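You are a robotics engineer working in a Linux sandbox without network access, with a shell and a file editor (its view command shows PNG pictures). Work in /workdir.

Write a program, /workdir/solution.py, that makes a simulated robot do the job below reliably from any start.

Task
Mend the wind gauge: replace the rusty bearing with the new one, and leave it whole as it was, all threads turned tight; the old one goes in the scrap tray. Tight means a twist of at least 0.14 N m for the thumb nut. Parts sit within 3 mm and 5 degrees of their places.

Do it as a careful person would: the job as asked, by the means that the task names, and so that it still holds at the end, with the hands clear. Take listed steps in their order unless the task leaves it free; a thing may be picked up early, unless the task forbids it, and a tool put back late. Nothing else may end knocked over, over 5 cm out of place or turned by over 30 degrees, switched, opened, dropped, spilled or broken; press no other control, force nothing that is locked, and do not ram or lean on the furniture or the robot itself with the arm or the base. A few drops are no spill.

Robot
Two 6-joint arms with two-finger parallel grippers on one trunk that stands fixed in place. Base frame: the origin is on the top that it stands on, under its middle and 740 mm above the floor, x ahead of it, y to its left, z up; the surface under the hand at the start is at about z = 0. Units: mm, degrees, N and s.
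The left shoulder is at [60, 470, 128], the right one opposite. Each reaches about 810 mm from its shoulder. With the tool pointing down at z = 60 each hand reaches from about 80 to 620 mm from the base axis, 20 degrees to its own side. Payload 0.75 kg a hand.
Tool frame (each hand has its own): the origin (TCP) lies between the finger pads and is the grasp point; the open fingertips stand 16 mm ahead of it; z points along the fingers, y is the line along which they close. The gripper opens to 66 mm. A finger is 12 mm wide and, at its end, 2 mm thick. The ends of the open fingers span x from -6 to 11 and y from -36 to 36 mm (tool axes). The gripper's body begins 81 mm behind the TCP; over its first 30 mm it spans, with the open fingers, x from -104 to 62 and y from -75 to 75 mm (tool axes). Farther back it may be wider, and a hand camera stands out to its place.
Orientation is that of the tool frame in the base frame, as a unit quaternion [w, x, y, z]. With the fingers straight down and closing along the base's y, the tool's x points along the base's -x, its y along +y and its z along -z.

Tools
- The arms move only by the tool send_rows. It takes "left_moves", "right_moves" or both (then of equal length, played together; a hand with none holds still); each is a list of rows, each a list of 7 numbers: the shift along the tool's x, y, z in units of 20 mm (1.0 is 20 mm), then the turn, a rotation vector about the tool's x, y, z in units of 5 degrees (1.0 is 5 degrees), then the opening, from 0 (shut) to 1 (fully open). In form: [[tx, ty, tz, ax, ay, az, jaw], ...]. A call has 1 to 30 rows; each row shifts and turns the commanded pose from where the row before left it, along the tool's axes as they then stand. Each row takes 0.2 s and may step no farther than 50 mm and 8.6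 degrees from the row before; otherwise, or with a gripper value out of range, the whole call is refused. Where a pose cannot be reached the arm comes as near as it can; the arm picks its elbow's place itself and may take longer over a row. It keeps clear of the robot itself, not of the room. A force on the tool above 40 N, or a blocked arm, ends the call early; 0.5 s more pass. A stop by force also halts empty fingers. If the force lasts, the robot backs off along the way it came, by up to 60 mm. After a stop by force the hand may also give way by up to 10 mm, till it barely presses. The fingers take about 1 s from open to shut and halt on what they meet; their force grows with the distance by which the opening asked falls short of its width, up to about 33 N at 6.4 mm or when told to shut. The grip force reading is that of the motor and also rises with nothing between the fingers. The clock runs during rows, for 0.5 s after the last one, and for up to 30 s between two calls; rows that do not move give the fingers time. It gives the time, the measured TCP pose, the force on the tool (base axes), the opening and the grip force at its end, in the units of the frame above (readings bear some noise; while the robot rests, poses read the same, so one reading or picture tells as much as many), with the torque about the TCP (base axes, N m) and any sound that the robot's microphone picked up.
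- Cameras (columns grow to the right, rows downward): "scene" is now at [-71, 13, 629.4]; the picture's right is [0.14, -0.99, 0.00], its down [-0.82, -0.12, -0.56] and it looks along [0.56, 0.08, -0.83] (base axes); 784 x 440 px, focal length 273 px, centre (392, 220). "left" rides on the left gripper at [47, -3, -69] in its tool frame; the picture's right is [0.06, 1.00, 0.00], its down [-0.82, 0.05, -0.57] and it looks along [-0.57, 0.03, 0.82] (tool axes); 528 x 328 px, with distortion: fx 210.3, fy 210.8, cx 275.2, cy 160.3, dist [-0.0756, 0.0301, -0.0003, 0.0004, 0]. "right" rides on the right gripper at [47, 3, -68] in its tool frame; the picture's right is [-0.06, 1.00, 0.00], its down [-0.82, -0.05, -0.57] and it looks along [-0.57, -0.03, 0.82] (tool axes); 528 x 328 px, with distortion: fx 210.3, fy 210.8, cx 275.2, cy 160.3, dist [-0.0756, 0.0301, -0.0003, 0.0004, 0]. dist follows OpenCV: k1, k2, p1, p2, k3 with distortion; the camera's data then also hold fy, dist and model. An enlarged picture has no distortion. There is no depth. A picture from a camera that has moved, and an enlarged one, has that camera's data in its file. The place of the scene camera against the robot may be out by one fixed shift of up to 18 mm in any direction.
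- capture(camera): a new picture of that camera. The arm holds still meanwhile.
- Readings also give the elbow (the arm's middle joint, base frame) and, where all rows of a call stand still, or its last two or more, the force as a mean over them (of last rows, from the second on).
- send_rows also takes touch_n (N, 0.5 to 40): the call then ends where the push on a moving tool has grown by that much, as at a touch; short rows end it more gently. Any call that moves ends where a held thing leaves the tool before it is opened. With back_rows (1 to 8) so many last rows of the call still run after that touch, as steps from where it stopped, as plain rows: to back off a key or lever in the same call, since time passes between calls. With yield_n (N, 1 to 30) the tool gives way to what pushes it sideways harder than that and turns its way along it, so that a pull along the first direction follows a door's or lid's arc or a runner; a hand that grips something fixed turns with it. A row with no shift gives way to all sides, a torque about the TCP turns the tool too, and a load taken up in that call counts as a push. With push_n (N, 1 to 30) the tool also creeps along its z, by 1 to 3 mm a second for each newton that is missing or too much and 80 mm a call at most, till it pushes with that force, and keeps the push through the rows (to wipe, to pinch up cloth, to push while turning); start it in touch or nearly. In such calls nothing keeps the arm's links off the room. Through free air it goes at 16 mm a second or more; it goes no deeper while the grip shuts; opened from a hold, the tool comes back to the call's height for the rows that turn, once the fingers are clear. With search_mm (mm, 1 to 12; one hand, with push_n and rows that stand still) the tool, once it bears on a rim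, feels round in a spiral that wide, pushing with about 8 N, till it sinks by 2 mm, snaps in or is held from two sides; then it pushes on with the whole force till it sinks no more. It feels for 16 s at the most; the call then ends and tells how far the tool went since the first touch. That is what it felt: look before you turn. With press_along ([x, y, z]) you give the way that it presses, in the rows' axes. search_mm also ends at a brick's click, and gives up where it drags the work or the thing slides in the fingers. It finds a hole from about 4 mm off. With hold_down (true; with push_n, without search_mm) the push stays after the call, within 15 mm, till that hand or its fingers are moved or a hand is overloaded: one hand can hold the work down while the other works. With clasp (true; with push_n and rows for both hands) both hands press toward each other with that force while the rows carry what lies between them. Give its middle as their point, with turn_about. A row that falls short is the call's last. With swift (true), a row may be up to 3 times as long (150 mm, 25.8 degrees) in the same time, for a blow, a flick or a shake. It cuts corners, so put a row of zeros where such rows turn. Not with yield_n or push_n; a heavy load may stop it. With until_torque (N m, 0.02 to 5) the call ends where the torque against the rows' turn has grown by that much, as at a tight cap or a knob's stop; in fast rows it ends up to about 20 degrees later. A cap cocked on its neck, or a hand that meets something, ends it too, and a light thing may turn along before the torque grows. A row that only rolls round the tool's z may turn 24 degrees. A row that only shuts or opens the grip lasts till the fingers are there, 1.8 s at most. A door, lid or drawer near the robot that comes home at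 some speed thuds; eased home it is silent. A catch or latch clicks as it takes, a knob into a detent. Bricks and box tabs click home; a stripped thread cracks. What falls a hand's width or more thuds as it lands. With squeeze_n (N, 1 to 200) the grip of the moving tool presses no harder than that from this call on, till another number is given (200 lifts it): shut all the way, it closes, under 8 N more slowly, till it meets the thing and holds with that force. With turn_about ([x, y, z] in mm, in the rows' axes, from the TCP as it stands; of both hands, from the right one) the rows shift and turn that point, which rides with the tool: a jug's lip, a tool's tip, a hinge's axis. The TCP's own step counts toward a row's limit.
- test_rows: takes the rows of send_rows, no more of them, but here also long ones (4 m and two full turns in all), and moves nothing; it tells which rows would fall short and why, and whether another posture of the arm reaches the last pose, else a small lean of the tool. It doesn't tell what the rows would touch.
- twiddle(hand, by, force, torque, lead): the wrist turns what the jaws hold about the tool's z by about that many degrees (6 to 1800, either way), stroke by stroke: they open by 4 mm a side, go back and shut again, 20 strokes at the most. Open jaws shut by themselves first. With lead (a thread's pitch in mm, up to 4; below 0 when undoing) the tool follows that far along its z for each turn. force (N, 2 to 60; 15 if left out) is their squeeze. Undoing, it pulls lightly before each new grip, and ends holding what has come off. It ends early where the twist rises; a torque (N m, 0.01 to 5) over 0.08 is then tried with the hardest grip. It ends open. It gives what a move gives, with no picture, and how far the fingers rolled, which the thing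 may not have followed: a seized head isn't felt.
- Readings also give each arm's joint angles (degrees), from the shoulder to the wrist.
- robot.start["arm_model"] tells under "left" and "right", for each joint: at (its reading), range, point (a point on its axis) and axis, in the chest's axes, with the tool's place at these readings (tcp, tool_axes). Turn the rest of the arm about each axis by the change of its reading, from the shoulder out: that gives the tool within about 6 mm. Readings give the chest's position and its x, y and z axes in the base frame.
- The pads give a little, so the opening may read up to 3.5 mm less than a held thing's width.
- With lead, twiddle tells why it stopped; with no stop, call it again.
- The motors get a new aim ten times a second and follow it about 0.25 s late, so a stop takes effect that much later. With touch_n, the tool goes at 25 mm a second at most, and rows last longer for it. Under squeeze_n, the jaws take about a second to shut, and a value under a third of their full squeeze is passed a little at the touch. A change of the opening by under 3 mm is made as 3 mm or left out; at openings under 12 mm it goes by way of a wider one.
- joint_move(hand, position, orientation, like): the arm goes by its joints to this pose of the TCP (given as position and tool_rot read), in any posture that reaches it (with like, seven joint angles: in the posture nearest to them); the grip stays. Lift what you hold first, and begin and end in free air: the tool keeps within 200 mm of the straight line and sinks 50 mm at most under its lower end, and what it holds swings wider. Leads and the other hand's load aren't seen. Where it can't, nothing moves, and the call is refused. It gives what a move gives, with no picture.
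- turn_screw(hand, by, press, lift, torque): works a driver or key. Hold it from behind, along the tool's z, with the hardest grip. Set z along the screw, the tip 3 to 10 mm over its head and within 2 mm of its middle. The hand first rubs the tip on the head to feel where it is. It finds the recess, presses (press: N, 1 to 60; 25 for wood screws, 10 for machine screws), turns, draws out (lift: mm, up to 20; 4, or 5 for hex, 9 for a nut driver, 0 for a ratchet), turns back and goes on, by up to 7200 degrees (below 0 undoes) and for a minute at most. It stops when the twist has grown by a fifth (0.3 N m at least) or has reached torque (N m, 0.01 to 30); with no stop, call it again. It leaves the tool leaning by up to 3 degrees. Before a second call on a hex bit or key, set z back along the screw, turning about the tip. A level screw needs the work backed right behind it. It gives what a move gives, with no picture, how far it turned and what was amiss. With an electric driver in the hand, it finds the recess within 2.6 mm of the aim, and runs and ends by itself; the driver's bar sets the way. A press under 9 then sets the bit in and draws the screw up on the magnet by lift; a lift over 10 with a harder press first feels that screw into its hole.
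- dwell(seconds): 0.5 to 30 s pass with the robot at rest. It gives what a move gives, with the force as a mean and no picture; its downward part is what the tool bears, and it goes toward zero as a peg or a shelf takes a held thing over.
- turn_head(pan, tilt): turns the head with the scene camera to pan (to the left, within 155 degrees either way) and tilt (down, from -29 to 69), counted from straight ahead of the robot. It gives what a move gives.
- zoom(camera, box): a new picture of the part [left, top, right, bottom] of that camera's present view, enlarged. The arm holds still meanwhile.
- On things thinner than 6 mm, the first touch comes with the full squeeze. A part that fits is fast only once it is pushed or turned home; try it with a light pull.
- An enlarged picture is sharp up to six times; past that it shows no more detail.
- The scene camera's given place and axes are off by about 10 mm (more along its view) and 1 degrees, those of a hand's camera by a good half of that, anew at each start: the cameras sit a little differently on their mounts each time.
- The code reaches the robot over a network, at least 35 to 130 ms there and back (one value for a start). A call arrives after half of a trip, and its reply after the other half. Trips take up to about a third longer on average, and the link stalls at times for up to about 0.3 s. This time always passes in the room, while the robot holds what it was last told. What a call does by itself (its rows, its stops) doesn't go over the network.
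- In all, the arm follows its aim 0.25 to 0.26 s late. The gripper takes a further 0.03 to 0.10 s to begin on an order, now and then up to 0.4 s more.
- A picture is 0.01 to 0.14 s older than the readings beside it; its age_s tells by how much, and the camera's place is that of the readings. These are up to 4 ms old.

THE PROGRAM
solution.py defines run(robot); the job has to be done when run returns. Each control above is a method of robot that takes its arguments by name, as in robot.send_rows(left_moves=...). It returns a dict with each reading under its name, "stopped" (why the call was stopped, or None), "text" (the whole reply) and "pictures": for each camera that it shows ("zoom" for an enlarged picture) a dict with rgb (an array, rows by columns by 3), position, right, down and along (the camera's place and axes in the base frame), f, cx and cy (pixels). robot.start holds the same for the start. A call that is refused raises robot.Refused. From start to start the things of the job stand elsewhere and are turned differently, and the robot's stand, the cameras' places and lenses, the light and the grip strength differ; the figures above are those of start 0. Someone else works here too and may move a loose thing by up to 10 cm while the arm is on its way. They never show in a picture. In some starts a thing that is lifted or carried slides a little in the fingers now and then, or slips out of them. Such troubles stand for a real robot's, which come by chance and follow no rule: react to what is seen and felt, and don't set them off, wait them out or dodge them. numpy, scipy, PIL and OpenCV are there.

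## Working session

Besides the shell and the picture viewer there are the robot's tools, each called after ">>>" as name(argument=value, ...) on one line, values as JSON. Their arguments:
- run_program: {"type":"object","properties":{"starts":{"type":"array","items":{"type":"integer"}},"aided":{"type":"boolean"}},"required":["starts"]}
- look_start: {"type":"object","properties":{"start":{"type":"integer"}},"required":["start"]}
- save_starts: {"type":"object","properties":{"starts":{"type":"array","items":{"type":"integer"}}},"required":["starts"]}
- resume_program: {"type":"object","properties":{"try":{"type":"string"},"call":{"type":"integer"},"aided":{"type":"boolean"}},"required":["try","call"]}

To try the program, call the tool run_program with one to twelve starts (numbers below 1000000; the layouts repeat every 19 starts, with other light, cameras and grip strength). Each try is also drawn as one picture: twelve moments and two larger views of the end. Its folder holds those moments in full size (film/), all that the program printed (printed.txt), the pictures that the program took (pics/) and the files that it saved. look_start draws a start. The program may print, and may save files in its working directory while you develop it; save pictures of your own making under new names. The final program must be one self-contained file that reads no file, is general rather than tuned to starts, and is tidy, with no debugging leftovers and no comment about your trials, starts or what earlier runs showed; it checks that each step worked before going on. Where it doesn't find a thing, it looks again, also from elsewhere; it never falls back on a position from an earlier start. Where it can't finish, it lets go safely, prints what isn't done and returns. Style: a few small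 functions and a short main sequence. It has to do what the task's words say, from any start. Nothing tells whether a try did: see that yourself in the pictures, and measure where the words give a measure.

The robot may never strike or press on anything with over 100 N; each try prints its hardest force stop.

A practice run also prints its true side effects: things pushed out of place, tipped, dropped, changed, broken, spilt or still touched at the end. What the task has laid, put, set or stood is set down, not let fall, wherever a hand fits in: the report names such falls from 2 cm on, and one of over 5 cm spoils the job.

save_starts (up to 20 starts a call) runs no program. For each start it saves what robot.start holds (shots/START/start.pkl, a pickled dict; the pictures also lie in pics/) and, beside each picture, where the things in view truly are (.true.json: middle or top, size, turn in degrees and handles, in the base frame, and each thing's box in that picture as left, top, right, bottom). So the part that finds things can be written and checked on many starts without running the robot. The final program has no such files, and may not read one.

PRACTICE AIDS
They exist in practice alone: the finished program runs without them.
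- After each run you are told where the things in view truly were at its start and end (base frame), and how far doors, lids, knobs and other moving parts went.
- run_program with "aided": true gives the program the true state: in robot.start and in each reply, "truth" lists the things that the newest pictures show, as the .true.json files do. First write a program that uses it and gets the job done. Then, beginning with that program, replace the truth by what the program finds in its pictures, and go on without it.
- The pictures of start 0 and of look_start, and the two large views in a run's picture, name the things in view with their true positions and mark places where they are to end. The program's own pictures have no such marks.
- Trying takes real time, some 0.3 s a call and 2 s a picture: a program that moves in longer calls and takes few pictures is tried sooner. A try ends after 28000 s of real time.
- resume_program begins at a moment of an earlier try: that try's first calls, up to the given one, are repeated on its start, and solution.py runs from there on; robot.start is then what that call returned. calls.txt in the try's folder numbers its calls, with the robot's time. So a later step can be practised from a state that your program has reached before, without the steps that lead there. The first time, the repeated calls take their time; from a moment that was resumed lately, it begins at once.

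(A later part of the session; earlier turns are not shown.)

>>> run_program(starts=[3002,3004,3007,3009,3011,3015,3017,3018,3021,3023,3026,3030], aided=true)

```text
start 3002: the program ran to its end; ended at 1011 s after 637 calls; force stops 0; side effects: none; picture: runs/028_start3002/film.png
truly, at the start (base frame, mm): new bearing middle [34.0, 307.0, 7.0], turned 136.0 degrees; wind vane middle [276.0, 166.0, 97.0], turned -90.0 degrees; long spacer middle [276.0, 160.0, 114.0], turned -90.0 degrees; brass bush middle [276.0, 160.0, 136.0], turned -90.0 degrees; cup rotor middle [274.0, 145.0, 162.0], turned -90.0 degrees; rain hood middle [276.0, 160.0, 174.0], turned -90.0 degrees; thumb nut middle [276.0, 160.0, 192.0], turned -90.0 degrees; rusty bearing middle [276.0, 160.0, 67.0], turned -90.0 degrees; scrap tray top [226.0, -170.0, 4.0], turned -90.0 degrees; leaflet middle [520.0, 423.0, 133.0], turned -75.0 degrees; scrap tray middle [226.0, -170.0, 15.0], turned -90.0 degrees
truly, at the end (base frame, mm): new bearing middle [276.0, 160.0, 67.0], turned -104.0 degrees; wind vane middle [276.0, 166.0, 97.0], turned -90.0 degrees; long spacer middle [276.0, 160.0, 114.0], turned -89.0 degrees; brass bush middle [276.0, 160.0, 136.0], turned -114.0 degrees; cup rotor middle [274.0, 144.0, 162.0], turned -90.0 degrees; rain hood middle [276.0, 160.0, 174.0], turned -74.0 degrees; thumb nut middle [276.0, 160.0, 192.0], turned 149.0 degrees; rusty bearing middle [224.0, -170.0, 11.0], turned 23.0 degrees; scrap tray top [226.0, -170.0, 4.0], turned -90.0 degrees; leaflet middle [520.0, 423.0, 133.0], turned -75.0 degrees
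[345s] Starting over: the spacer slipped out.
[407s] Starting over: the vane slipped out.
[1000s] The wind gauge is mended.

start 3004: the program ran to its end; ended at 961 s after 577 calls; force stops 0; side effects: none; picture: runs/028_start3004/film.png
truly, at the start (base frame, mm): new bearing middle [75.0, 272.0, 7.0], turned 36.0 degrees; wind vane middle [226.0, 166.0, 97.0], turned -90.0 degrees; long spacer middle [226.0, 160.0, 114.0], turned -90.0 degrees; brass bush middle [226.0, 160.0, 136.0], turned -90.0 degrees; cup rotor middle [224.0, 145.0, 162.0], turned -90.0 degrees; rain hood middle [226.0, 160.0, 174.0], turned -90.0 degrees; thumb nut middle [226.0, 160.0, 192.0], turned -90.0 degrees; rusty bearing middle [226.0, 160.0, 67.0], turned -90.0 degrees; scrap tray top [176.0, -170.0, 4.0], turned -90.0 degrees; leaflet middle [485.0, 425.0, 133.0], turned -81.0 degrees
truly, at the end (base frame, mm): new bearing middle [226.0, 160.0, 67.0], turned 120.0 degrees; wind vane middle [226.0, 166.0, 97.0], turned -88.0 degrees; long spacer middle [226.0, 160.0, 114.0], turned -82.0 degrees; brass bush middle [226.0, 160.0, 136.0], turned -81.0 degrees; cup rotor middle [224.0, 145.0, 162.0], turned -90.0 degrees; rain hood middle [226.0, 159.0, 174.0], turned -34.0 degrees; thumb nut middle [226.0, 160.0, 192.0], turned 148.0 degrees; rusty bearing middle [174.0, -170.0, 11.0], turned -1.0 degrees; scrap tray top [176.0, -172.0, 4.0], turned -90.0 degrees; leaflet middle [485.0, 425.0, 133.0], turned -81.0 degrees
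[949s] The wind gauge is mended.

start 3007: the program ran to its end; ended at 977 s after 623 calls; force stops 0; side effects: none; picture: runs/028_start3007/film.png
truly, at the start (base frame, mm): new bearing middle [57.0, 278.0, 7.0], turned -73.0 degrees; wind vane middle [226.0, 66.0, 97.0], turned -90.0 degrees; long spacer middle [226.0, 60.0, 114.0], turned -90.0 degrees; brass bush middle [226.0, 60.0, 136.0], turned -90.0 degrees; cup rotor middle [224.0, 45.0, 162.0], turned -90.0 degrees; rain hood middle [226.0, 60.0, 174.0], turned -90.0 degrees; thumb nut middle [226.0, 60.0, 192.0], turned -90.0 degrees; rusty bearing middle [226.0, 60.0, 67.0], turned -90.0 degrees; scrap tray top [176.0, -270.0, 4.0], turned -90.0 degrees; scrap tray middle [176.0, -270.0, 15.0], turned -90.0 degrees; leaflet middle [392.0, 515.0, 133.0], turned -93.0 degrees
truly, at the end (base frame, mm): new bearing middle [226.0, 60.0, 67.0], turned 43.0 degrees; wind vane middle [226.0, 66.0, 97.0], turned -90.0 degrees; long spacer middle [226.0, 60.0, 114.0], turned -82.0 degrees; brass bush middle [226.0, 60.0, 136.0], turned -83.0 degrees; cup rotor middle [224.0, 44.0, 162.0], turned -90.0 degrees; rain hood middle [226.0, 60.0, 174.0], turned -54.0 degrees; thumb nut middle [226.0, 60.0, 192.0], turned 129.0 degrees; rusty bearing middle [178.0, -268.0, 11.0], turned 10.0 degrees; scrap tray top [176.0, -270.0, 4.0], turned -90.0 degrees; leaflet middle [392.0, 515.0, 133.0], turned -93.0 degrees; scrap tray middle [176.0, -270.0, 15.0], turned -90.0 degrees
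[966s] The wind gauge is mended.

start 3009: the program ran to its end; ended at 1072 s after 687 calls; force stops 0; side effects: none; picture: runs/028_start3009/film.png
truly, at the start (base frame, mm): new bearing middle [169.0, 380.0, 7.0], turned -35.0 degrees; wind vane middle [226.0, 66.0, 97.0], turned -90.0 degrees; long spacer middle [226.0, 60.0, 114.0], turned -90.0 degrees; brass bush middle [226.0, 60.0, 136.0], turned -90.0 degrees; cup rotor middle [224.0, 45.0, 162.0], turned -90.0 degrees; rain hood middle [226.0, 60.0, 174.0], turned -90.0 degrees; thumb nut middle [226.0, 60.0, 192.0], turned -90.0 degrees; rusty bearing middle [226.0, 60.0, 67.0], turned -90.0 degrees; scrap tray top [176.0, -270.0, 4.0], turned -90.0 degrees; scrap tray middle [176.0, -270.0, 15.0], turned -90.0 degrees; leaflet middle [419.0, 496.0, 133.0], turned -80.0 degrees
truly, at the end (base frame, mm): new bearing middle [226.0, 60.0, 67.0], turned 25.0 degrees; wind vane middle [226.0, 66.0, 97.0], turned -90.0 degrees; long spacer middle [226.0, 60.0, 114.0], turned -83.0 degrees; cup rotor middle [225.0, 44.0, 162.0], turned -89.0 degrees; rain hood middle [226.0, 60.0, 174.0], turned -52.0 degrees; thumb nut middle [226.0, 60.0, 192.0], turned 136.0 degrees; rusty bearing middle [176.0, -269.0, 11.0], turned 1.0 degrees; scrap tray top [176.0, -270.0, 4.0], turned -90.0 degrees; leaflet middle [419.0, 496.0, 133.0], turned -80.0 degrees; scrap tray middle [176.0, -270.0, 15.0], turned -90.0 degrees
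[1059s] The wind gauge is mended.

start 3011: the program ran to its end; ended at 1022 s after 632 calls; force stops 0; side effects: none; picture: runs/028_start3011/film.png
truly, at the start (base frame, mm): new bearing middle [142.0, 289.0, 7.0], turned 145.0 degrees; wind vane middle [326.0, -34.0, 97.0], turned -90.0 degrees; long spacer middle [326.0, -40.0, 114.0], turned -90.0 degrees; brass bush middle [326.0, -40.0, 136.0], turned -90.0 degrees; cup rotor middle [324.0, -55.0, 162.0], turned -90.0 degrees; rain hood middle [326.0, -40.0, 174.0], turned -90.0 degrees; thumb nut middle [326.0, -40.0, 192.0], turned -90.0 degrees; rusty bearing middle [326.0, -40.0, 67.0], turned -90.0 degrees; scrap tray top [276.0, -370.0, 4.0], turned -90.0 degrees; leaflet middle [510.0, 403.0, 133.0], turned -81.0 degrees; scrap tray middle [276.0, -370.0, 15.0], turned -90.0 degrees
truly, at the end (base frame, mm): new bearing middle [326.0, -40.0, 67.0], turned -172.0 degrees; wind vane middle [326.0, -34.0, 97.0], turned -90.0 degrees; long spacer middle [327.0, -40.0, 114.0], turned -70.0 degrees; brass bush middle [326.0, -40.0, 136.0], turned -96.0 degrees; cup rotor middle [324.0, -55.0, 162.0], turned -89.0 degrees; rain hood middle [326.0, -40.0, 174.0], turned -117.0 degrees; thumb nut middle [326.0, -40.0, 192.0], turned 145.0 degrees; rusty bearing middle [280.0, -372.0, 11.0], turned -156.0 degrees; scrap tray top [276.0, -373.0, 4.0], turned -90.0 degrees; scrap tray middle [276.0, -373.0, 15.0], turned -90.0 degrees; leaflet middle [510.0, 403.0, 133.0], turned -81.0 degrees
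[586s] Starting over: the spacer isn't where it was.
[1010s] The wind gauge is mended.

start 3015: the program ran to its end; ended at 986 s after 609 calls; force stops 0; side effects: none; picture: runs/028_start3015/film.png
truly, at the start (base frame, mm): new bearing middle [165.0, 363.0, 7.0], turned -19.0 degrees; wind vane middle [276.0, 166.0, 97.0], turned -90.0 degrees; long spacer middle [276.0, 160.0, 114.0], turned -90.0 degrees; brass bush middle [276.0, 160.0, 136.0], turned -90.0 degrees; cup rotor middle [274.0, 145.0, 162.0], turned -90.0 degrees; rain hood middle [276.0, 160.0, 174.0], turned -90.0 degrees; thumb nut middle [276.0, 160.0, 192.0], turned -90.0 degrees; rusty bearing middle [276.0, 160.0, 67.0], turned -90.0 degrees; scrap tray top [226.0, -170.0, 4.0], turned -90.0 degrees; leaflet middle [505.0, 485.0, 133.0], turned -76.0 degrees; scrap tray middle [226.0, -170.0, 15.0], turned -90.0 degrees
truly, at the end (base frame, mm): new bearing middle [276.0, 160.0, 67.0], turned 87.0 degrees; wind vane middle [276.0, 166.0, 97.0], turned -90.0 degrees; long spacer middle [276.0, 160.0, 114.0], turned -82.0 degrees; brass bush middle [276.0, 160.0, 136.0], turned -112.0 degrees; cup rotor middle [274.0, 145.0, 162.0], turned -91.0 degrees; rain hood middle [276.0, 160.0, 174.0], turned -79.0 degrees; thumb nut middle [276.0, 160.0, 192.0], turned 152.0 degrees; rusty bearing middle [226.0, -170.0, 11.0], turned 21.0 degrees; scrap tray top [226.0, -170.0, 4.0], turned -90.0 degrees; leaflet middle [505.0, 485.0, 133.0], turned -76.0 degrees
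[681s] Starting over: the rotor slipped out.
[976s] The wind gauge is mended.

start 3017: the program ran to its end; ended at 968 s after 625 calls; force stops 0; side effects: none; picture: runs/028_start3017/film.png
truly, at the start (base frame, mm): new bearing middle [139.0, 344.0, 7.0], turned -160.0 degrees; wind vane middle [276.0, 116.0, 97.0], turned -90.0 degrees; long spacer middle [276.0, 110.0, 114.0], turned -90.0 degrees; brass bush middle [276.0, 110.0, 136.0], turned -90.0 degrees; cup rotor middle [274.0, 95.0, 162.0], turned -90.0 degrees; rain hood middle [276.0, 110.0, 174.0], turned -90.0 degrees; thumb nut middle [276.0, 110.0, 192.0], turned -90.0 degrees; rusty bearing middle [276.0, 110.0, 67.0], turned -90.0 degrees; scrap tray top [226.0, -220.0, 4.0], turned -90.0 degrees; leaflet middle [515.0, 467.0, 133.0], turned -79.0 degrees; scrap tray middle [226.0, -220.0, 15.0], turned -90.0 degrees
truly, at the end (base frame, mm): new bearing middle [276.0, 110.0, 67.0], turned -19.0 degrees; wind vane middle [276.0, 115.0, 97.0], turned -90.0 degrees; long spacer middle [276.0, 110.0, 114.0], turned -61.0 degrees; brass bush middle [276.0, 110.0, 136.0], turned -106.0 degrees; cup rotor middle [274.0, 95.0, 162.0], turned -90.0 degrees; rain hood middle [276.0, 110.0, 174.0], turned -64.0 degrees; thumb nut middle [276.0, 110.0, 192.0], turned 156.0 degrees; rusty bearing middle [228.0, -219.0, 11.0], turned -138.0 degrees; scrap tray top [226.0, -220.0, 4.0], turned -90.0 degrees; leaflet middle [515.0, 467.0, 133.0], turned -79.0 degrees; scrap tray middle [226.0, -220.0, 15.0], turned -90.0 degrees
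[441s] Starting over: the left arm was stopped.
[959s] The wind gauge is mended.

start 3018: the program ran to its end; ended at 1103 s after 701 calls; force stops 0; side effects: none; picture: runs/028_start3018/film.png
truly, at the start (base frame, mm): new bearing middle [129.0, 256.0, 7.0], turned -90.0 degrees; wind vane middle [226.0, 16.0, 97.0], turned -90.0 degrees; long spacer middle [226.0, 10.0, 114.0], turned -90.0 degrees; brass bush middle [226.0, 10.0, 136.0], turned -90.0 degrees; cup rotor middle [224.0, -5.0, 162.0], turned -90.0 degrees; rain hood middle [226.0, 10.0, 174.0], turned -90.0 degrees; thumb nut middle [226.0, 10.0, 192.0], turned -90.0 degrees; rusty bearing middle [226.0, 10.0, 67.0], turned -90.0 degrees; scrap tray top [176.0, -320.0, 4.0], turned -90.0 degrees; leaflet middle [440.0, 367.0, 133.0], turned -94.0 degrees; scrap tray middle [176.0, -320.0, 15.0], turned -90.0 degrees
truly, at the end (base frame, mm): new bearing middle [226.0, 10.0, 67.0], turned -48.0 degrees; wind vane middle [226.0, 16.0, 97.0], turned -90.0 degrees; long spacer middle [226.0, 10.0, 114.0], turned -89.0 degrees; brass bush middle [226.0, 10.0, 136.0], turned -50.0 degrees; cup rotor middle [224.0, -6.0, 162.0], turned -90.0 degrees; rain hood middle [227.0, 10.0, 174.0], turned -56.0 degrees; thumb nut middle [226.0, 10.0, 192.0], turned -23.0 degrees; rusty bearing middle [178.0, -318.0, 11.0], turned 8.0 degrees; scrap tray top [176.0, -320.0, 4.0], turned -90.0 degrees; leaflet middle [440.0, 367.0, 133.0], turned -94.0 degrees; scrap tray middle [176.0, -320.0, 15.0], turned -90.0 degrees
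[461s] Starting over: the rusty bearing slipped out.
[1089s] The wind gauge is mended.

start 3021: the program ran to its end; ended at 941 s after 601 calls; force stops 0; side effects: none; picture: runs/028_start3021/film.png
truly, at the start (base frame, mm): new bearing middle [34.0, 307.0, 7.0], turned 136.0 degrees; wind vane middle [276.0, 166.0, 97.0], turned -90.0 degrees; long spacer middle [276.0, 160.0, 114.0], turned -90.0 degrees; brass bush middle [276.0, 160.0, 136.0], turned -90.0 degrees; cup rotor middle [274.0, 145.0, 162.0], turned -90.0 degrees; rain hood middle [276.0, 160.0, 174.0], turned -90.0 degrees; thumb nut middle [276.0, 160.0, 192.0], turned -90.0 degrees; rusty bearing middle [276.0, 160.0, 67.0], turned -90.0 degrees; scrap tray top [226.0, -170.0, 4.0], turned -90.0 degrees; leaflet middle [520.0, 423.0, 133.0], turned -75.0 degrees; scrap tray middle [226.0, -170.0, 15.0], turned -90.0 degrees
truly, at the end (base frame, mm): new bearing middle [276.0, 160.0, 67.0], turned -103.0 degrees; wind vane middle [276.0, 166.0, 97.0], turned -90.0 degrees; long spacer middle [276.0, 160.0, 114.0], turned -71.0 degrees; brass bush middle [277.0, 160.0, 136.0], turned -127.0 degrees; cup rotor middle [274.0, 145.0, 162.0], turned -90.0 degrees; rain hood middle [276.0, 160.0, 174.0], turned -85.0 degrees; thumb nut middle [276.0, 160.0, 192.0], turned 161.0 degrees; rusty bearing middle [227.0, -168.0, 11.0], turned -112.0 degrees; scrap tray top [226.0, -170.0, 4.0], turned -90.0 degrees; leaflet middle [520.0, 423.0, 133.0], turned -75.0 degrees
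[931s] The wind gauge is mended.

start 3023: the program ran to its end; ended at 968 s after 648 calls; force stops 0; side effects: none; picture: runs/028_start3023/film.png
truly, at the start (base frame, mm): new bearing middle [75.0, 272.0, 7.0], turned 36.0 degrees; wind vane middle [226.0, 166.0, 97.0], turned -90.0 degrees; long spacer middle [226.0, 160.0, 114.0], turned -90.0 degrees; brass bush middle [226.0, 160.0, 136.0], turned -90.0 degrees; cup rotor middle [224.0, 145.0, 162.0], turned -90.0 degrees; rain hood middle [226.0, 160.0, 174.0], turned -90.0 degrees; thumb nut middle [226.0, 160.0, 192.0], turned -90.0 degrees; rusty bearing middle [226.0, 160.0, 67.0], turned -90.0 degrees; scrap tray top [176.0, -170.0, 4.0], turned -90.0 degrees; leaflet middle [485.0, 425.0, 133.0], turned -81.0 degrees
truly, at the end (base frame, mm): new bearing middle [226.0, 159.0, 67.0], turned 126.0 degrees; wind vane middle [226.0, 166.0, 97.0], turned -90.0 degrees; long spacer middle [226.0, 159.0, 114.0], turned -83.0 degrees; brass bush middle [226.0, 159.0, 136.0], turned -82.0 degrees; cup rotor middle [224.0, 145.0, 162.0], turned -89.0 degrees; rain hood middle [226.0, 159.0, 174.0], turned -71.0 degrees; thumb nut middle [226.0, 160.0, 192.0], turned 152.0 degrees; rusty bearing middle [173.0, -169.0, 11.0], turned 0.0 degrees; scrap tray top [176.0, -170.0, 4.0], turned -90.0 degrees; leaflet middle [485.0, 425.0, 133.0], turned -81.0 degrees
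[959s] The wind gauge is mended.

start 3026: the program ran to its end; ended at 1030 s after 628 calls; force stops 0; side effects: none; picture: runs/028_start3026/film.png
truly, at the start (base frame, mm): new bearing middle [57.0, 278.0, 7.0], turned -73.0 degrees; wind vane middle [226.0, 66.0, 97.0], turned -90.0 degrees; long spacer middle [226.0, 60.0, 114.0], turned -90.0 degrees; brass bush middle [226.0, 60.0, 136.0], turned -90.0 degrees; cup rotor middle [224.0, 45.0, 162.0], turned -90.0 degrees; rain hood middle [226.0, 60.0, 174.0], turned -90.0 degrees; thumb nut middle [226.0, 60.0, 192.0], turned -90.0 degrees; rusty bearing middle [226.0, 60.0, 67.0], turned -90.0 degrees; scrap tray top [176.0, -270.0, 4.0], turned -90.0 degrees; scrap tray middle [176.0, -270.0, 15.0], turned -90.0 degrees; leaflet middle [392.0, 515.0, 133.0], turned -93.0 degrees
truly, at the end (base frame, mm): new bearing middle [226.0, 60.0, 67.0], turned 41.0 degrees; wind vane middle [226.0, 66.0, 97.0], turned -90.0 degrees; long spacer middle [226.0, 60.0, 114.0], turned -87.0 degrees; brass bush middle [226.0, 60.0, 136.0], turned -80.0 degrees; cup rotor middle [224.0, 44.0, 162.0], turned -90.0 degrees; rain hood middle [226.0, 60.0, 174.0], turned -54.0 degrees; thumb nut middle [226.0, 60.0, 192.0], turned 123.0 degrees; rusty bearing middle [184.0, -269.0, 11.0], turned 0.0 degrees; scrap tray top [176.0, -270.0, 4.0], turned -90.0 degrees; leaflet middle [392.0, 515.0, 133.0], turned -93.0 degrees; scrap tray middle [176.0, -270.0, 15.0], turned -90.0 degrees
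[682s] Starting over: the rotor isn't where it was.
[1018s] The wind gauge is mended.

start 3030: the program ran to its end; ended at 933 s after 606 calls; force stops 0; side effects: none; picture: runs/028_start3030/film.png
truly, at the start (base frame, mm): new bearing middle [142.0, 289.0, 7.0], turned 145.0 degrees; wind vane middle [326.0, -34.0, 97.0], turned -90.0 degrees; long spacer middle [326.0, -40.0, 114.0], turned -90.0 degrees; brass bush middle [326.0, -40.0, 136.0], turned -90.0 degrees; cup rotor middle [324.0, -55.0, 162.0], turned -90.0 degrees; rain hood middle [326.0, -40.0, 174.0], turned -90.0 degrees; thumb nut middle [326.0, -40.0, 192.0], turned -90.0 degrees; rusty bearing middle [326.0, -40.0, 67.0], turned -90.0 degrees; scrap tray top [276.0, -370.0, 4.0], turned -90.0 degrees; leaflet middle [510.0, 403.0, 133.0], turned -81.0 degrees; scrap tray middle [276.0, -370.0, 15.0], turned -90.0 degrees
truly, at the end (base frame, mm): new bearing middle [326.0, -40.0, 67.0], turned -130.0 degrees; wind vane middle [326.0, -33.0, 97.0], turned -90.0 degrees; long spacer middle [327.0, -40.0, 114.0], turned -58.0 degrees; brass bush middle [326.0, -39.0, 136.0], turned -91.0 degrees; cup rotor middle [324.0, -55.0, 162.0], turned -90.0 degrees; rain hood middle [327.0, -40.0, 174.0], turned -80.0 degrees; thumb nut middle [326.0, -40.0, 192.0], turned 142.0 degrees; rusty bearing middle [278.0, -371.0, 11.0], turned -141.0 degrees; scrap tray top [276.0, -370.0, 4.0], turned -90.0 degrees; scrap tray middle [276.0, -370.0, 15.0], turned -90.0 degrees; leaflet middle [510.0, 403.0, 133.0], turned -81.0 degrees
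[920s] The wind gauge is mended.
```

```bash
cd /workdir && wc -l dev/main.py && grep "done bush" runs/028_start3009/log.txt; sed -n 1,400p dev/main.py
```

```text
1407 dev/main.py
[346s c188] done bush [140.86 179.03  -0.58] 0.0 truth ([143.0, 176.0, 6.0], -90.0, 0)
[700s c454] done bush [227.01  65.18 129.52] 10.0 truth ([227.0, 60.0, 136.0], -82.0, 0)
"""Mend the wind gauge: strip the mast, swap the bearing, build the gauge up again.

The motors' readings are some millimetres and degrees off, so each hand takes its true
pose from its camera, by fitting the outlines of the gauge and its parts to the picture.
Lengths are in mm, poses are 4 x 4 matrices in the base frame.
"""
import copy

import cv2
import numpy as np
from numpy.linalg import inv, norm
from scipy.spatial import cKDTree
from scipy.spatial.transform import Rotation


class Trouble(Exception):
    """A step did not work."""


def need(condition, trouble):
    if not condition:
        raise Trouble(trouble)


# ---------------------------------------------------------------- geometry

def pose(p=(0, 0, 0), R=np.eye(3)):
    T = np.eye(4)
    T[:3, :3], T[:3, 3] = R, p
    return T


def rotation(vector):
    return cv2.Rodrigues(np.array(vector, float))[0]


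def turn(axis, degrees):
    return pose(R=rotation(np.radians(degrees) * np.eye(3)["xyz".index(axis)]))


def up(height):
    return pose((0, 0, height))


def apply(T, points):
    return np.asarray(points, float) @ T[:3, :3].T + T[:3, 3]


def nudge(T, twist):
    """T shifted and turned by a twist in its own axes."""
    return T @ pose(twist[:3], rotation(twist[3:]))


def twist_between(A, B):
    D = inv(A) @ B
    return np.r_[D[:3, 3], Rotation.from_matrix(D[:3, :3]).as_rotvec()]


def wrap(degrees, period=360):
    return (degrees + period / 2) % period - period / 2


def heading(vector):
    return np.degrees(np.arctan2(vector[1], vector[0]))


def lean(T):
    """The angle between a pose's z and the upright."""
    return np.degrees(np.arccos(np.clip(T[2, 2], -1, 1)))


def upright(T):
    return pose(T[:3, 3]) @ turn("z", heading(T[:2, 1]) - 90)


def apart(A, B, lever):
    """How far two poses differ, their turn counted at a lever."""
    return norm(twist_between(A, B) * np.repeat([1, lever], 3))


# ---------------------------------------------------------------- shapes

class Solid:
    """A solid of revolution about its frame's z, from an (r, z) profile."""

    def __init__(self, colour, profile, frame=np.eye(4)):
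        self.colour, self.profile, self.frame = colour, np.array(profile, float), frame
        self.low = self.profile.min(0) - 1
        cells = np.rint((self.profile - self.low) * 5).astype(np.int32)
        grid = cv2.fillPoly(np.zeros(cells.max(0)[::-1] + 6, np.uint8), [cells], 1)
        self.grid = cv2.erode(grid, np.ones((3, 3), np.uint8)) > 0

    def in_profile(self, across, z):
        rows, columns = (np.rint((v - low) * 5).astype(int) for v, low in zip((z, across), self.low[::-1]))
        return self.grid[np.clip(rows, 0, len(self.grid) - 1), np.clip(columns, 0, self.grid.shape[1] - 1)]

    def contains(self, P):
        return self.in_profile(np.hypot(P[..., 0], P[..., 1]), P[..., 2])

    def outline(self, eye, step):
        """Points and directions on the rims, and on the flanks as seen from the eye."""
        pieces = []
        for (r, z), (r1, z1) in zip(self.profile, np.roll(self.profile, -1, 0)):
            if r > 0:
                pieces.append(circle(up(z), r, step))
            if z1 - z > 1 and r + r1 > 0:
                graze = (r + (r1 - r) / (z1 - z) * (eye[2] - z)) / (norm(eye[:2]) + 1e-6)
                for side in (1, -1) if abs(graze) < 1 else ():
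                    t = np.arctan2(eye[1], eye[0]) + side * np.arccos(graze)
                    pieces.append(line((r * np.cos(t), r * np.sin(t), z), (r1 * np.cos(t), r1 * np.sin(t), z1), step))
        return np.vstack(pieces)

    def skin(self, count):
        """Points spread over the surface."""
        rng = np.random.default_rng(0)
        a, b = self.profile, np.roll(self.profile, -1, 0)
        area = norm(b - a, axis=1) * (a[:, 0] + b[:, 0])
        i = rng.choice(len(a), count, p=area / area.sum())
        r, z = (a[i] + (b - a)[i] * rng.uniform(0.1, 0.9, (count, 1))).T
        t = rng.uniform(0, 2 * np.pi, count)
        return np.c_[r * np.cos(t), r * np.sin(t), z]


class Cup(Solid):
    """A half ball, open toward its frame's -z."""

    def __init__(self, colour, radius, frame):
        arc = np.radians(np.arange(0, 91, 10))
        super().__init__(colour, np.vstack([(0, 0), radius * np.c_[np.cos(arc), np.sin(arc)]]), frame)
        self.radius = radius

    def outline(self, eye, step):
        sine = min(self.radius / norm(eye), 1)
        toward = turn("z", heading(eye)) @ turn("y", heading((eye[2], norm(eye[:2]))))
        dome = circle(toward @ up(self.radius * sine), self.radius * np.sqrt(1 - sine ** 2), step)
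        return np.vstack([circle(np.eye(4), self.radius, step), dome[dome[:, 2] > 0]])


class Slab(Solid):
    """A flat piece: an (x, z) profile with a thickness along y."""

    def __init__(self, colour, profile, thickness, frame=np.eye(4)):
        super().__init__(colour, profile, frame)
        self.half = thickness / 2

    def contains(self, P):
        return self.in_profile(P[..., 0], P[..., 2]) & (np.abs(P[..., 1]) < self.half - 0.2)

    def outline(self, eye, step):
        corners = [*self.profile, self.profile[0]]
        return np.vstack([Wire([(x, y, z) for x, z in corners]).outline(eye, step) for y in (-self.half, self.half)])

    def skin(self, count):
        rng = np.random.default_rng(0)
        x, z = rng.uniform(self.profile.min(0), self.profile.max(0), (5 * count, 2)).T
        return np.c_[x, rng.choice([-self.half, self.half], 5 * count), z][self.in_profile(x, z)][:count]


class Wire:
    """The edges of a thin or dark thing, as a chain of corners."""
    colour, frame = None, np.eye(4)

    def __init__(self, corners):
        self.corners = np.array(corners, float)

    def contains(self, P):
        return np.zeros(P.shape[:-1], bool)

    def outline(self, eye, step):
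        return np.vstack([line(a, b, step) for a, b in zip(self.corners, self.corners[1:])])

    def skin(self, count):
        return self.outline(None, 1500 / count)[:, :3]


def line(a, b, step):
    a, b = np.array(a), np.array(b)
    count = max(2, int(1.5 * norm(b - a) / step))
    k = (np.arange(count)[:, None] + 0.5) / count
    return np.c_[a + k * (b - a), np.tile((b - a) / norm(b - a), (count, 1))]


def circle(T, radius, step):
    t = np.linspace(0, 2 * np.pi, int(np.clip(6.3 * radius / step, 12, 120)), endpoint=False)
    return np.c_[apply(T, radius * np.c_[np.cos(t), np.sin(t), 0 * t]), np.c_[-np.sin(t), np.cos(t)] @ T[:3, :2].T]


def placed(shapes, T):
    """Copies of the shapes, moved by T."""
    shapes = [copy.copy(shape) for shape in shapes]
    for shape in shapes:
        shape.frame = T @ shape.frame
    return shapes


def cloud(shapes, T, count=200):
    return np.vstack([apply(T @ shape.frame, shape.skin(count)) for shape in shapes])


def ring(colour, radius, height):
    return Solid(colour, [(BORE + 1, 0), (radius - 1, 0), (radius, 1), (radius, height - 1),
                          (radius - 1, height), (BORE + 1, height), (BORE, height - 1), (BORE, 1)])


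def bar(colour, start, end, bottom, top, thickness, frame=np.eye(4)):
    return Slab(colour, [(start, bottom), (end, bottom), (end, top), (start, top)], thickness, frame)


def rotor_arm(angle):
    return [Cup("black", 20.9, turn("z", angle) @ pose((66.7, 2.3, 20.2)) @ turn("x", -90)),
            bar("black", 15, 47, 15.4, 22, 4.4, turn("z", angle) @ pose((0, 5.2, 0)))]


def fingers(gap):
    edge = np.array([(12.5, 12.6, -9), (7.6, 1.55, 16), (7.6, 0, 16), (-2.6, 0, 16), (-10.9, 2.2, -9)])
    return [Wire((edge + [0, gap / 2, 0]) * [1, side, 1]) for side in (1, -1)]


def in_fingers(P, gap):
    x, y, back = P[..., 0], np.abs(P[..., 1]) - gap / 2, 17 - P[..., 2]
    return (back > 0) & (y > -0.7) & (y < 2.5 + 0.5 * back) & (x > -3.5 - 0.35 * back) & (x < 8.5 + 0.25 * back)


class Part:
    """A thing of the job. Its frame has the origin under its middle and z along its bore.

    seat is its height on the mast; width, grip (a height), tilts and yaws say how the fingers may take it;
    rests are the angles at which it can lie tipped over; after period degrees it looks the same, unless it is round.
    """

    def __init__(self, name, shapes, seat=0, width=0, grip=0, tilts=(), rests=(0,), period=None,
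                 yaws=range(0, 360, 10)):
        self.name, self.shapes, self.seat, self.rests, self.period = name, shapes, seat, rests, period
        self.width, self.grip, self.tilts, self.yaws = width, grip, tilts, yaws
        self.pose, self.berth, self.heading = None, None, 0

    def rest(self, T):
        """By how much the part is tipped over once it has come to rest from T."""
        return min(self.rests, key=lambda rest: abs(rest - lean(T)))

    def lying(self, rest):
        """Its pose on the table, tipped over about its y."""
        (r, z), sine, cosine = self.shapes[0].profile.T, np.sin(np.radians(rest)), np.cos(np.radians(rest))
        return pose((-sine * z.mean(), 0, (r * sine - z * cosine).max())) @ turn("y", rest) if rest else np.eye(4)

    def tumbled(self):
        """The ways in which it may lie."""
        return [turn("z", angle) @ self.lying(rest)
                for rest in self.rests for angle in range(0, 360 if rest % 180 else 1, 45)]


BORE, SHOULDER, THREAD_TOP, MAST_TOP = 5.4, 184, 192, 196


def make_parts():
    base = [Solid("blue", [(0, 0), (80, 0), (80, 6), (76, 10), (69.4, 10), (69.4, 9), (24, 9), (24, 10),
                           (14, 23.5), (14, 60), (0, 60)]),
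            Solid("white", [(24, 9), (69.4, 9), (69.4, 10), (24, 10)]),
            Solid("steel", [(0, 60), (5, 60), (5, 183), (3.9, 184.1), (3.9, 194.8), (2.8, MAST_TOP), (0, MAST_TOP)])]
    seal = Solid("seal", [(8.6, 13), (15, 13), (15, 14.05), (8.6, 14.05)])
    vane = [ring("orange", 16, 24), bar("orange", 15, 68, 6.5, 15, 7.3), bar("orange", -70, -15, 6.5, 15, 7.3),
            Solid("brass", [(0, 68.3), (8.9, 68.3), (8.9, 79.7), (0.5, 105.5), (0, 105.5)], up(11) @ turn("y", 90)),
            Slab("orange", [(-52.5, 15), (-85.5, 45.8), (-117.6, 45.8), (-104, 3), (-60, 3)], 2.8)]
    rotor = [ring("black", 16, 24)] + rotor_arm(0) + rotor_arm(120) + rotor_arm(240)
    hood = Solid("yellow", [(BORE, 0), (22, 0), (22, 10), (BORE + 1, 16), (BORE, 15)])
    nut = Solid("red", [(5.2, 0), (9, 0), (9, 6), (12.6, 6), (13.6, 7), (13.6, 16), (12.6, 17),
                        (5.2, 17), (4.2, 16), (4.2, 1)])
    tray = [bar("red", -62, 62, -47, 47, 4, up(2) @ turn("x", 90))]
    tray += [bar("red", -half, half, 0, 30, 3, turn("z", angle) @ pose((0, out, 0)))
             for angle, half, out in ((0, 65, 48.5), (90, 50, 63.5), (180, 65, 48.5), (270, 50, 63.5))]
    return [Part("base", base),
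            Part("tray", tray, period=180),
            Part("new bearing", [ring("steel", 17.5, 14), seal], 60, 35, 3, (30, 35, 40), (0, 90)),
            Part("rusty bearing", [ring("rust", 17.5, 14)], 60, 35, 3, (30, 35, 40), (0, 90)),
            Part("vane", vane, 74, 32, 6, (30, 35, 40), period=360),
            Part("spacer", [ring("white", 11, 32)], 98, 22, 14, (15, 25, 35), (0, 90)),
            Part("bush", [ring("brass", 15, 12)], 130, 30, 2.5, (15, 25, 35), (0, 90)),
            Part("rotor", rotor, 142, 32, 4, (20, 10), period=120, yaws=(12, 132, 252)),
            Part("hood", [hood], 166, 44, 2.5, (10, 20, 30), (0, 90, 159, 180)),
            Part("nut", [nut], 184, 28, 3, (0,), (0, 52.5, 90, 180))]


# ---------------------------------------------------------------- seeing

# Mean and deviation of log(R/G), log(B/G) and log brightness, against the table's grey.
COLOURS = {
    "blue": ((-0.32, 0.22, -0.38), (0.15, 0.13, 0.45)),
    "seal": ((-0.38, 0.43, -0.3), (0.17, 0.15, 0.45)),
    "white": ((0.03, -0.04, 0.4), (0.08, 0.1, 0.19)),
    "rust": ((0.44, -0.18, -0.65), (0.17, 0.15, 0.45)),
    "orange": ((0.63, -0.62, -0.3), (0.17, 0.3, 0.5)),
    "brass": ((0.22, -0.72, -0.5), (0.13, 0.35, 0.5)),
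    "yellow": ((0.22, -1.25, -0.25), (0.1, 0.35, 0.5)),
    "red": ((1.08, -0.14, -0.57), (0.27, 0.17, 0.5)),
    "black": ((0.02, 0.02, -0.95), (0.12, 0.15, 0.3)),
}
RAY_STEPS = np.cumsum(np.minimum(0.5 * 1.13 ** np.arange(60), 4))


class View:
    """A picture without distortion, with its camera's pose and what may stand in the way."""

    def __init__(self, picture, camera, blockers=(), tool=None, gap=0):
        self.rgb, self.f = picture["rgb"], picture["f"]
        self.centre = np.array([picture["cx"], picture["cy"]]) - 0.5
        self.size = np.array(self.rgb.shape[1::-1])
        self.camera, self.blockers, self.tool, self.gap = camera, list(blockers), tool, gap
        self.image = cv2.GaussianBlur(self.rgb.astype(np.float32), (0, 0), 0.7)
        log = np.log(self.image + 10)
        tint = np.dstack([log[..., 0] - log[..., 1], log[..., 2] - log[..., 1], log.mean(2)])
        grey = (np.abs(tint - np.float32([0.1, -0.06, 4.7])) < np.float32([0.15, 0.15, 0.5])).all(2)
        self.tint = tint - (np.median(tint[grey], 0) if grey.mean() > 0.03 else np.float32([0.1, -0.06, 4.8]))

    def project(self, P):
        """Pixels of points given in the camera's frame."""
        return self.centre + self.f * P[..., :2] / np.maximum(P[..., 2:], 1)

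    def at(self, image, places):
        """The values of an image of this view at a grid of places in the base frame."""
        return sample(image, self.project(apply(inv(self.camera), places)))[..., 0]

    def likeness(self, colour):
        mean, deviation = np.float32(COLOURS[colour])
        return 1 / (1 + ((((self.tint - mean) / deviation) ** 2).sum(2) / 4) ** 2)

    def visible(self, P, own):
        pixels = self.project(P)
        seen = (P[:, 2] > 5) & (pixels > 4).all(1) & (pixels < self.size - 5).all(1)
        distance = norm(P[seen], axis=1)[:, None]
        rays = (P[seen] / distance)[:, None]
        way = rays * np.maximum(distance - RAY_STEPS, 15)[..., None]
        hidden = np.zeros(len(rays), bool)
        if self.tool is not None:
            close = rays * np.minimum(np.arange(20, 110, 2), distance - 0.5)[..., None]
            hidden, way = in_fingers(apply(inv(self.tool), close), self.gap).any(1), np.hstack([way, close[:, ::2]])
        for shape, T in own + [(s, inv(self.camera) @ T) for shapes, T in self.blockers for s in shapes]:
            hidden |= shape.contains(apply(inv(T @ shape.frame), way)).any(1)
        seen[seen] = ~hidden
        return seen

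    def edges(self, shapes, T, spacing):
        """Visible outline points of shapes at T in the camera's frame, and their normals in the picture."""
        found = []
        for shape in shapes:
            F = T @ shape.frame
            outline = shape.outline(inv(F)[:3, 3], spacing * norm(F[:3, 3]) / self.f)
            found.append(np.c_[apply(F, outline[:, :3]), outline[:, 3:] @ F[:3, :3].T])
        found = np.vstack(found)
        P, D = np.hsplit(found[self.visible(found[:, :3], [(s, T) for s in shapes])], 2)
        tangents = self.project(P + 0.01 * D) - self.project(P)
        return P, tangents[:, ::-1] * [1, -1] / (norm(tangents, axis=1, keepdims=True) + 1e-12)

    def patches(self, shapes, T):
        """Visible surface points of the coloured shapes, and their colours."""
        shapes_with_colour = [s for s in shapes if s.colour in COLOURS]
        P = np.vstack([np.zeros((0, 3))] + [apply(T @ s.frame, s.skin(120)) for s in shapes_with_colour])
        colours = np.repeat([s.colour for s in shapes_with_colour], 120)
        seen = self.visible(P, [(s, T) for s in shapes])
        return P[seen], colours[seen]

    def nearest_edges(self, P, normals, sigma):
        """For each outline point, the way to the picture's edge along its normal, and how clear that is."""
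        s = np.arange(-np.ceil(2.5 * sigma + 2), np.ceil(2.5 * sigma + 2) + 0.1, 0.5)
        across = self.project(P)[:, None] + s[:, None] * normals[:, None]
        colour = sum(sample(self.image, across + k * (normals[:, None, ::-1] * [1, -1])) for k in range(-2, 3)) / 5
        slope = norm(colour[:, 2:] - colour[:, :-2], axis=2)
        before, here, after = slope[:, :-2], slope[:, 1:-1], slope[:, 2:]
        clear = (here >= before) * (here > after) * here ** 2 / (here ** 2 + 25)
        best = np.arange(len(P)), np.argmax(clear * np.exp(-0.5 * (s[2:-2] / sigma) ** 2), 1)
        offset = 0.25 * (before - after)[best] / np.minimum((before - 2 * here + after)[best], -1e-6)
        return s[2:-2][best[1]] + np.clip(offset, -0.25, 0.25), clear[best]


def sample(image, pixels):
    values = cv2.remap(image, pixels.astype(np.float32), None, cv2.INTER_LINEAR)
    return values.reshape(*pixels.shape[:2], -1)


def search(view, shapes, T, S):
    """Coarse search for the z that lays the shapes, at T nudged by S z, on their edges and colours."""
    rng = np.random.default_rng(0)
    P, normals = view.edges(shapes, T, 7)
    patches, colours = view.patches(shapes, T)
    if len(P) < 12:
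        return np.zeros(S.shape[1])
    gx, gy = (cv2.Sobel(view.image, -1, *order) / 8 for order in ((1, 0), (0, 1)))
    grain = np.dstack([(gx * gx - gy * gy).sum(2), 2 * (gx * gy).sum(2)])
    grain /= norm(grain, axis=2, keepdims=True) + 25
    wanted = np.c_[normals[:, 0] ** 2 - normals[:, 1] ** 2, 2 * normals[:, 0] * normals[:, 1]]
    maps = {colour: view.likeness(colour) for colour in set(colours)}
    local = apply(inv(T), np.vstack([P, patches]))
    mean, cov = np.zeros(S.shape[1]), np.eye(S.shape[1])
    for _ in range(8):
        Z = rng.multivariate_normal(mean, cov, 700)
        twists = Z @ S.T
        moved = local @ Rotation.from_rotvec(twists[:, 3:]).as_matrix().transpose(0, 2, 1) + twists[:, None, :3]
        pixels = view.project(apply(T, moved))
        blur = np.clip(0.25 * np.median(pixels.std(0)), 1, 6)
        found = sample(cv2.GaussianBlur(grain, (0, 0), blur), pixels[:, :len(P)])
        score = (found * wanted).sum(2).mean(1) * blur ** 0.5
```

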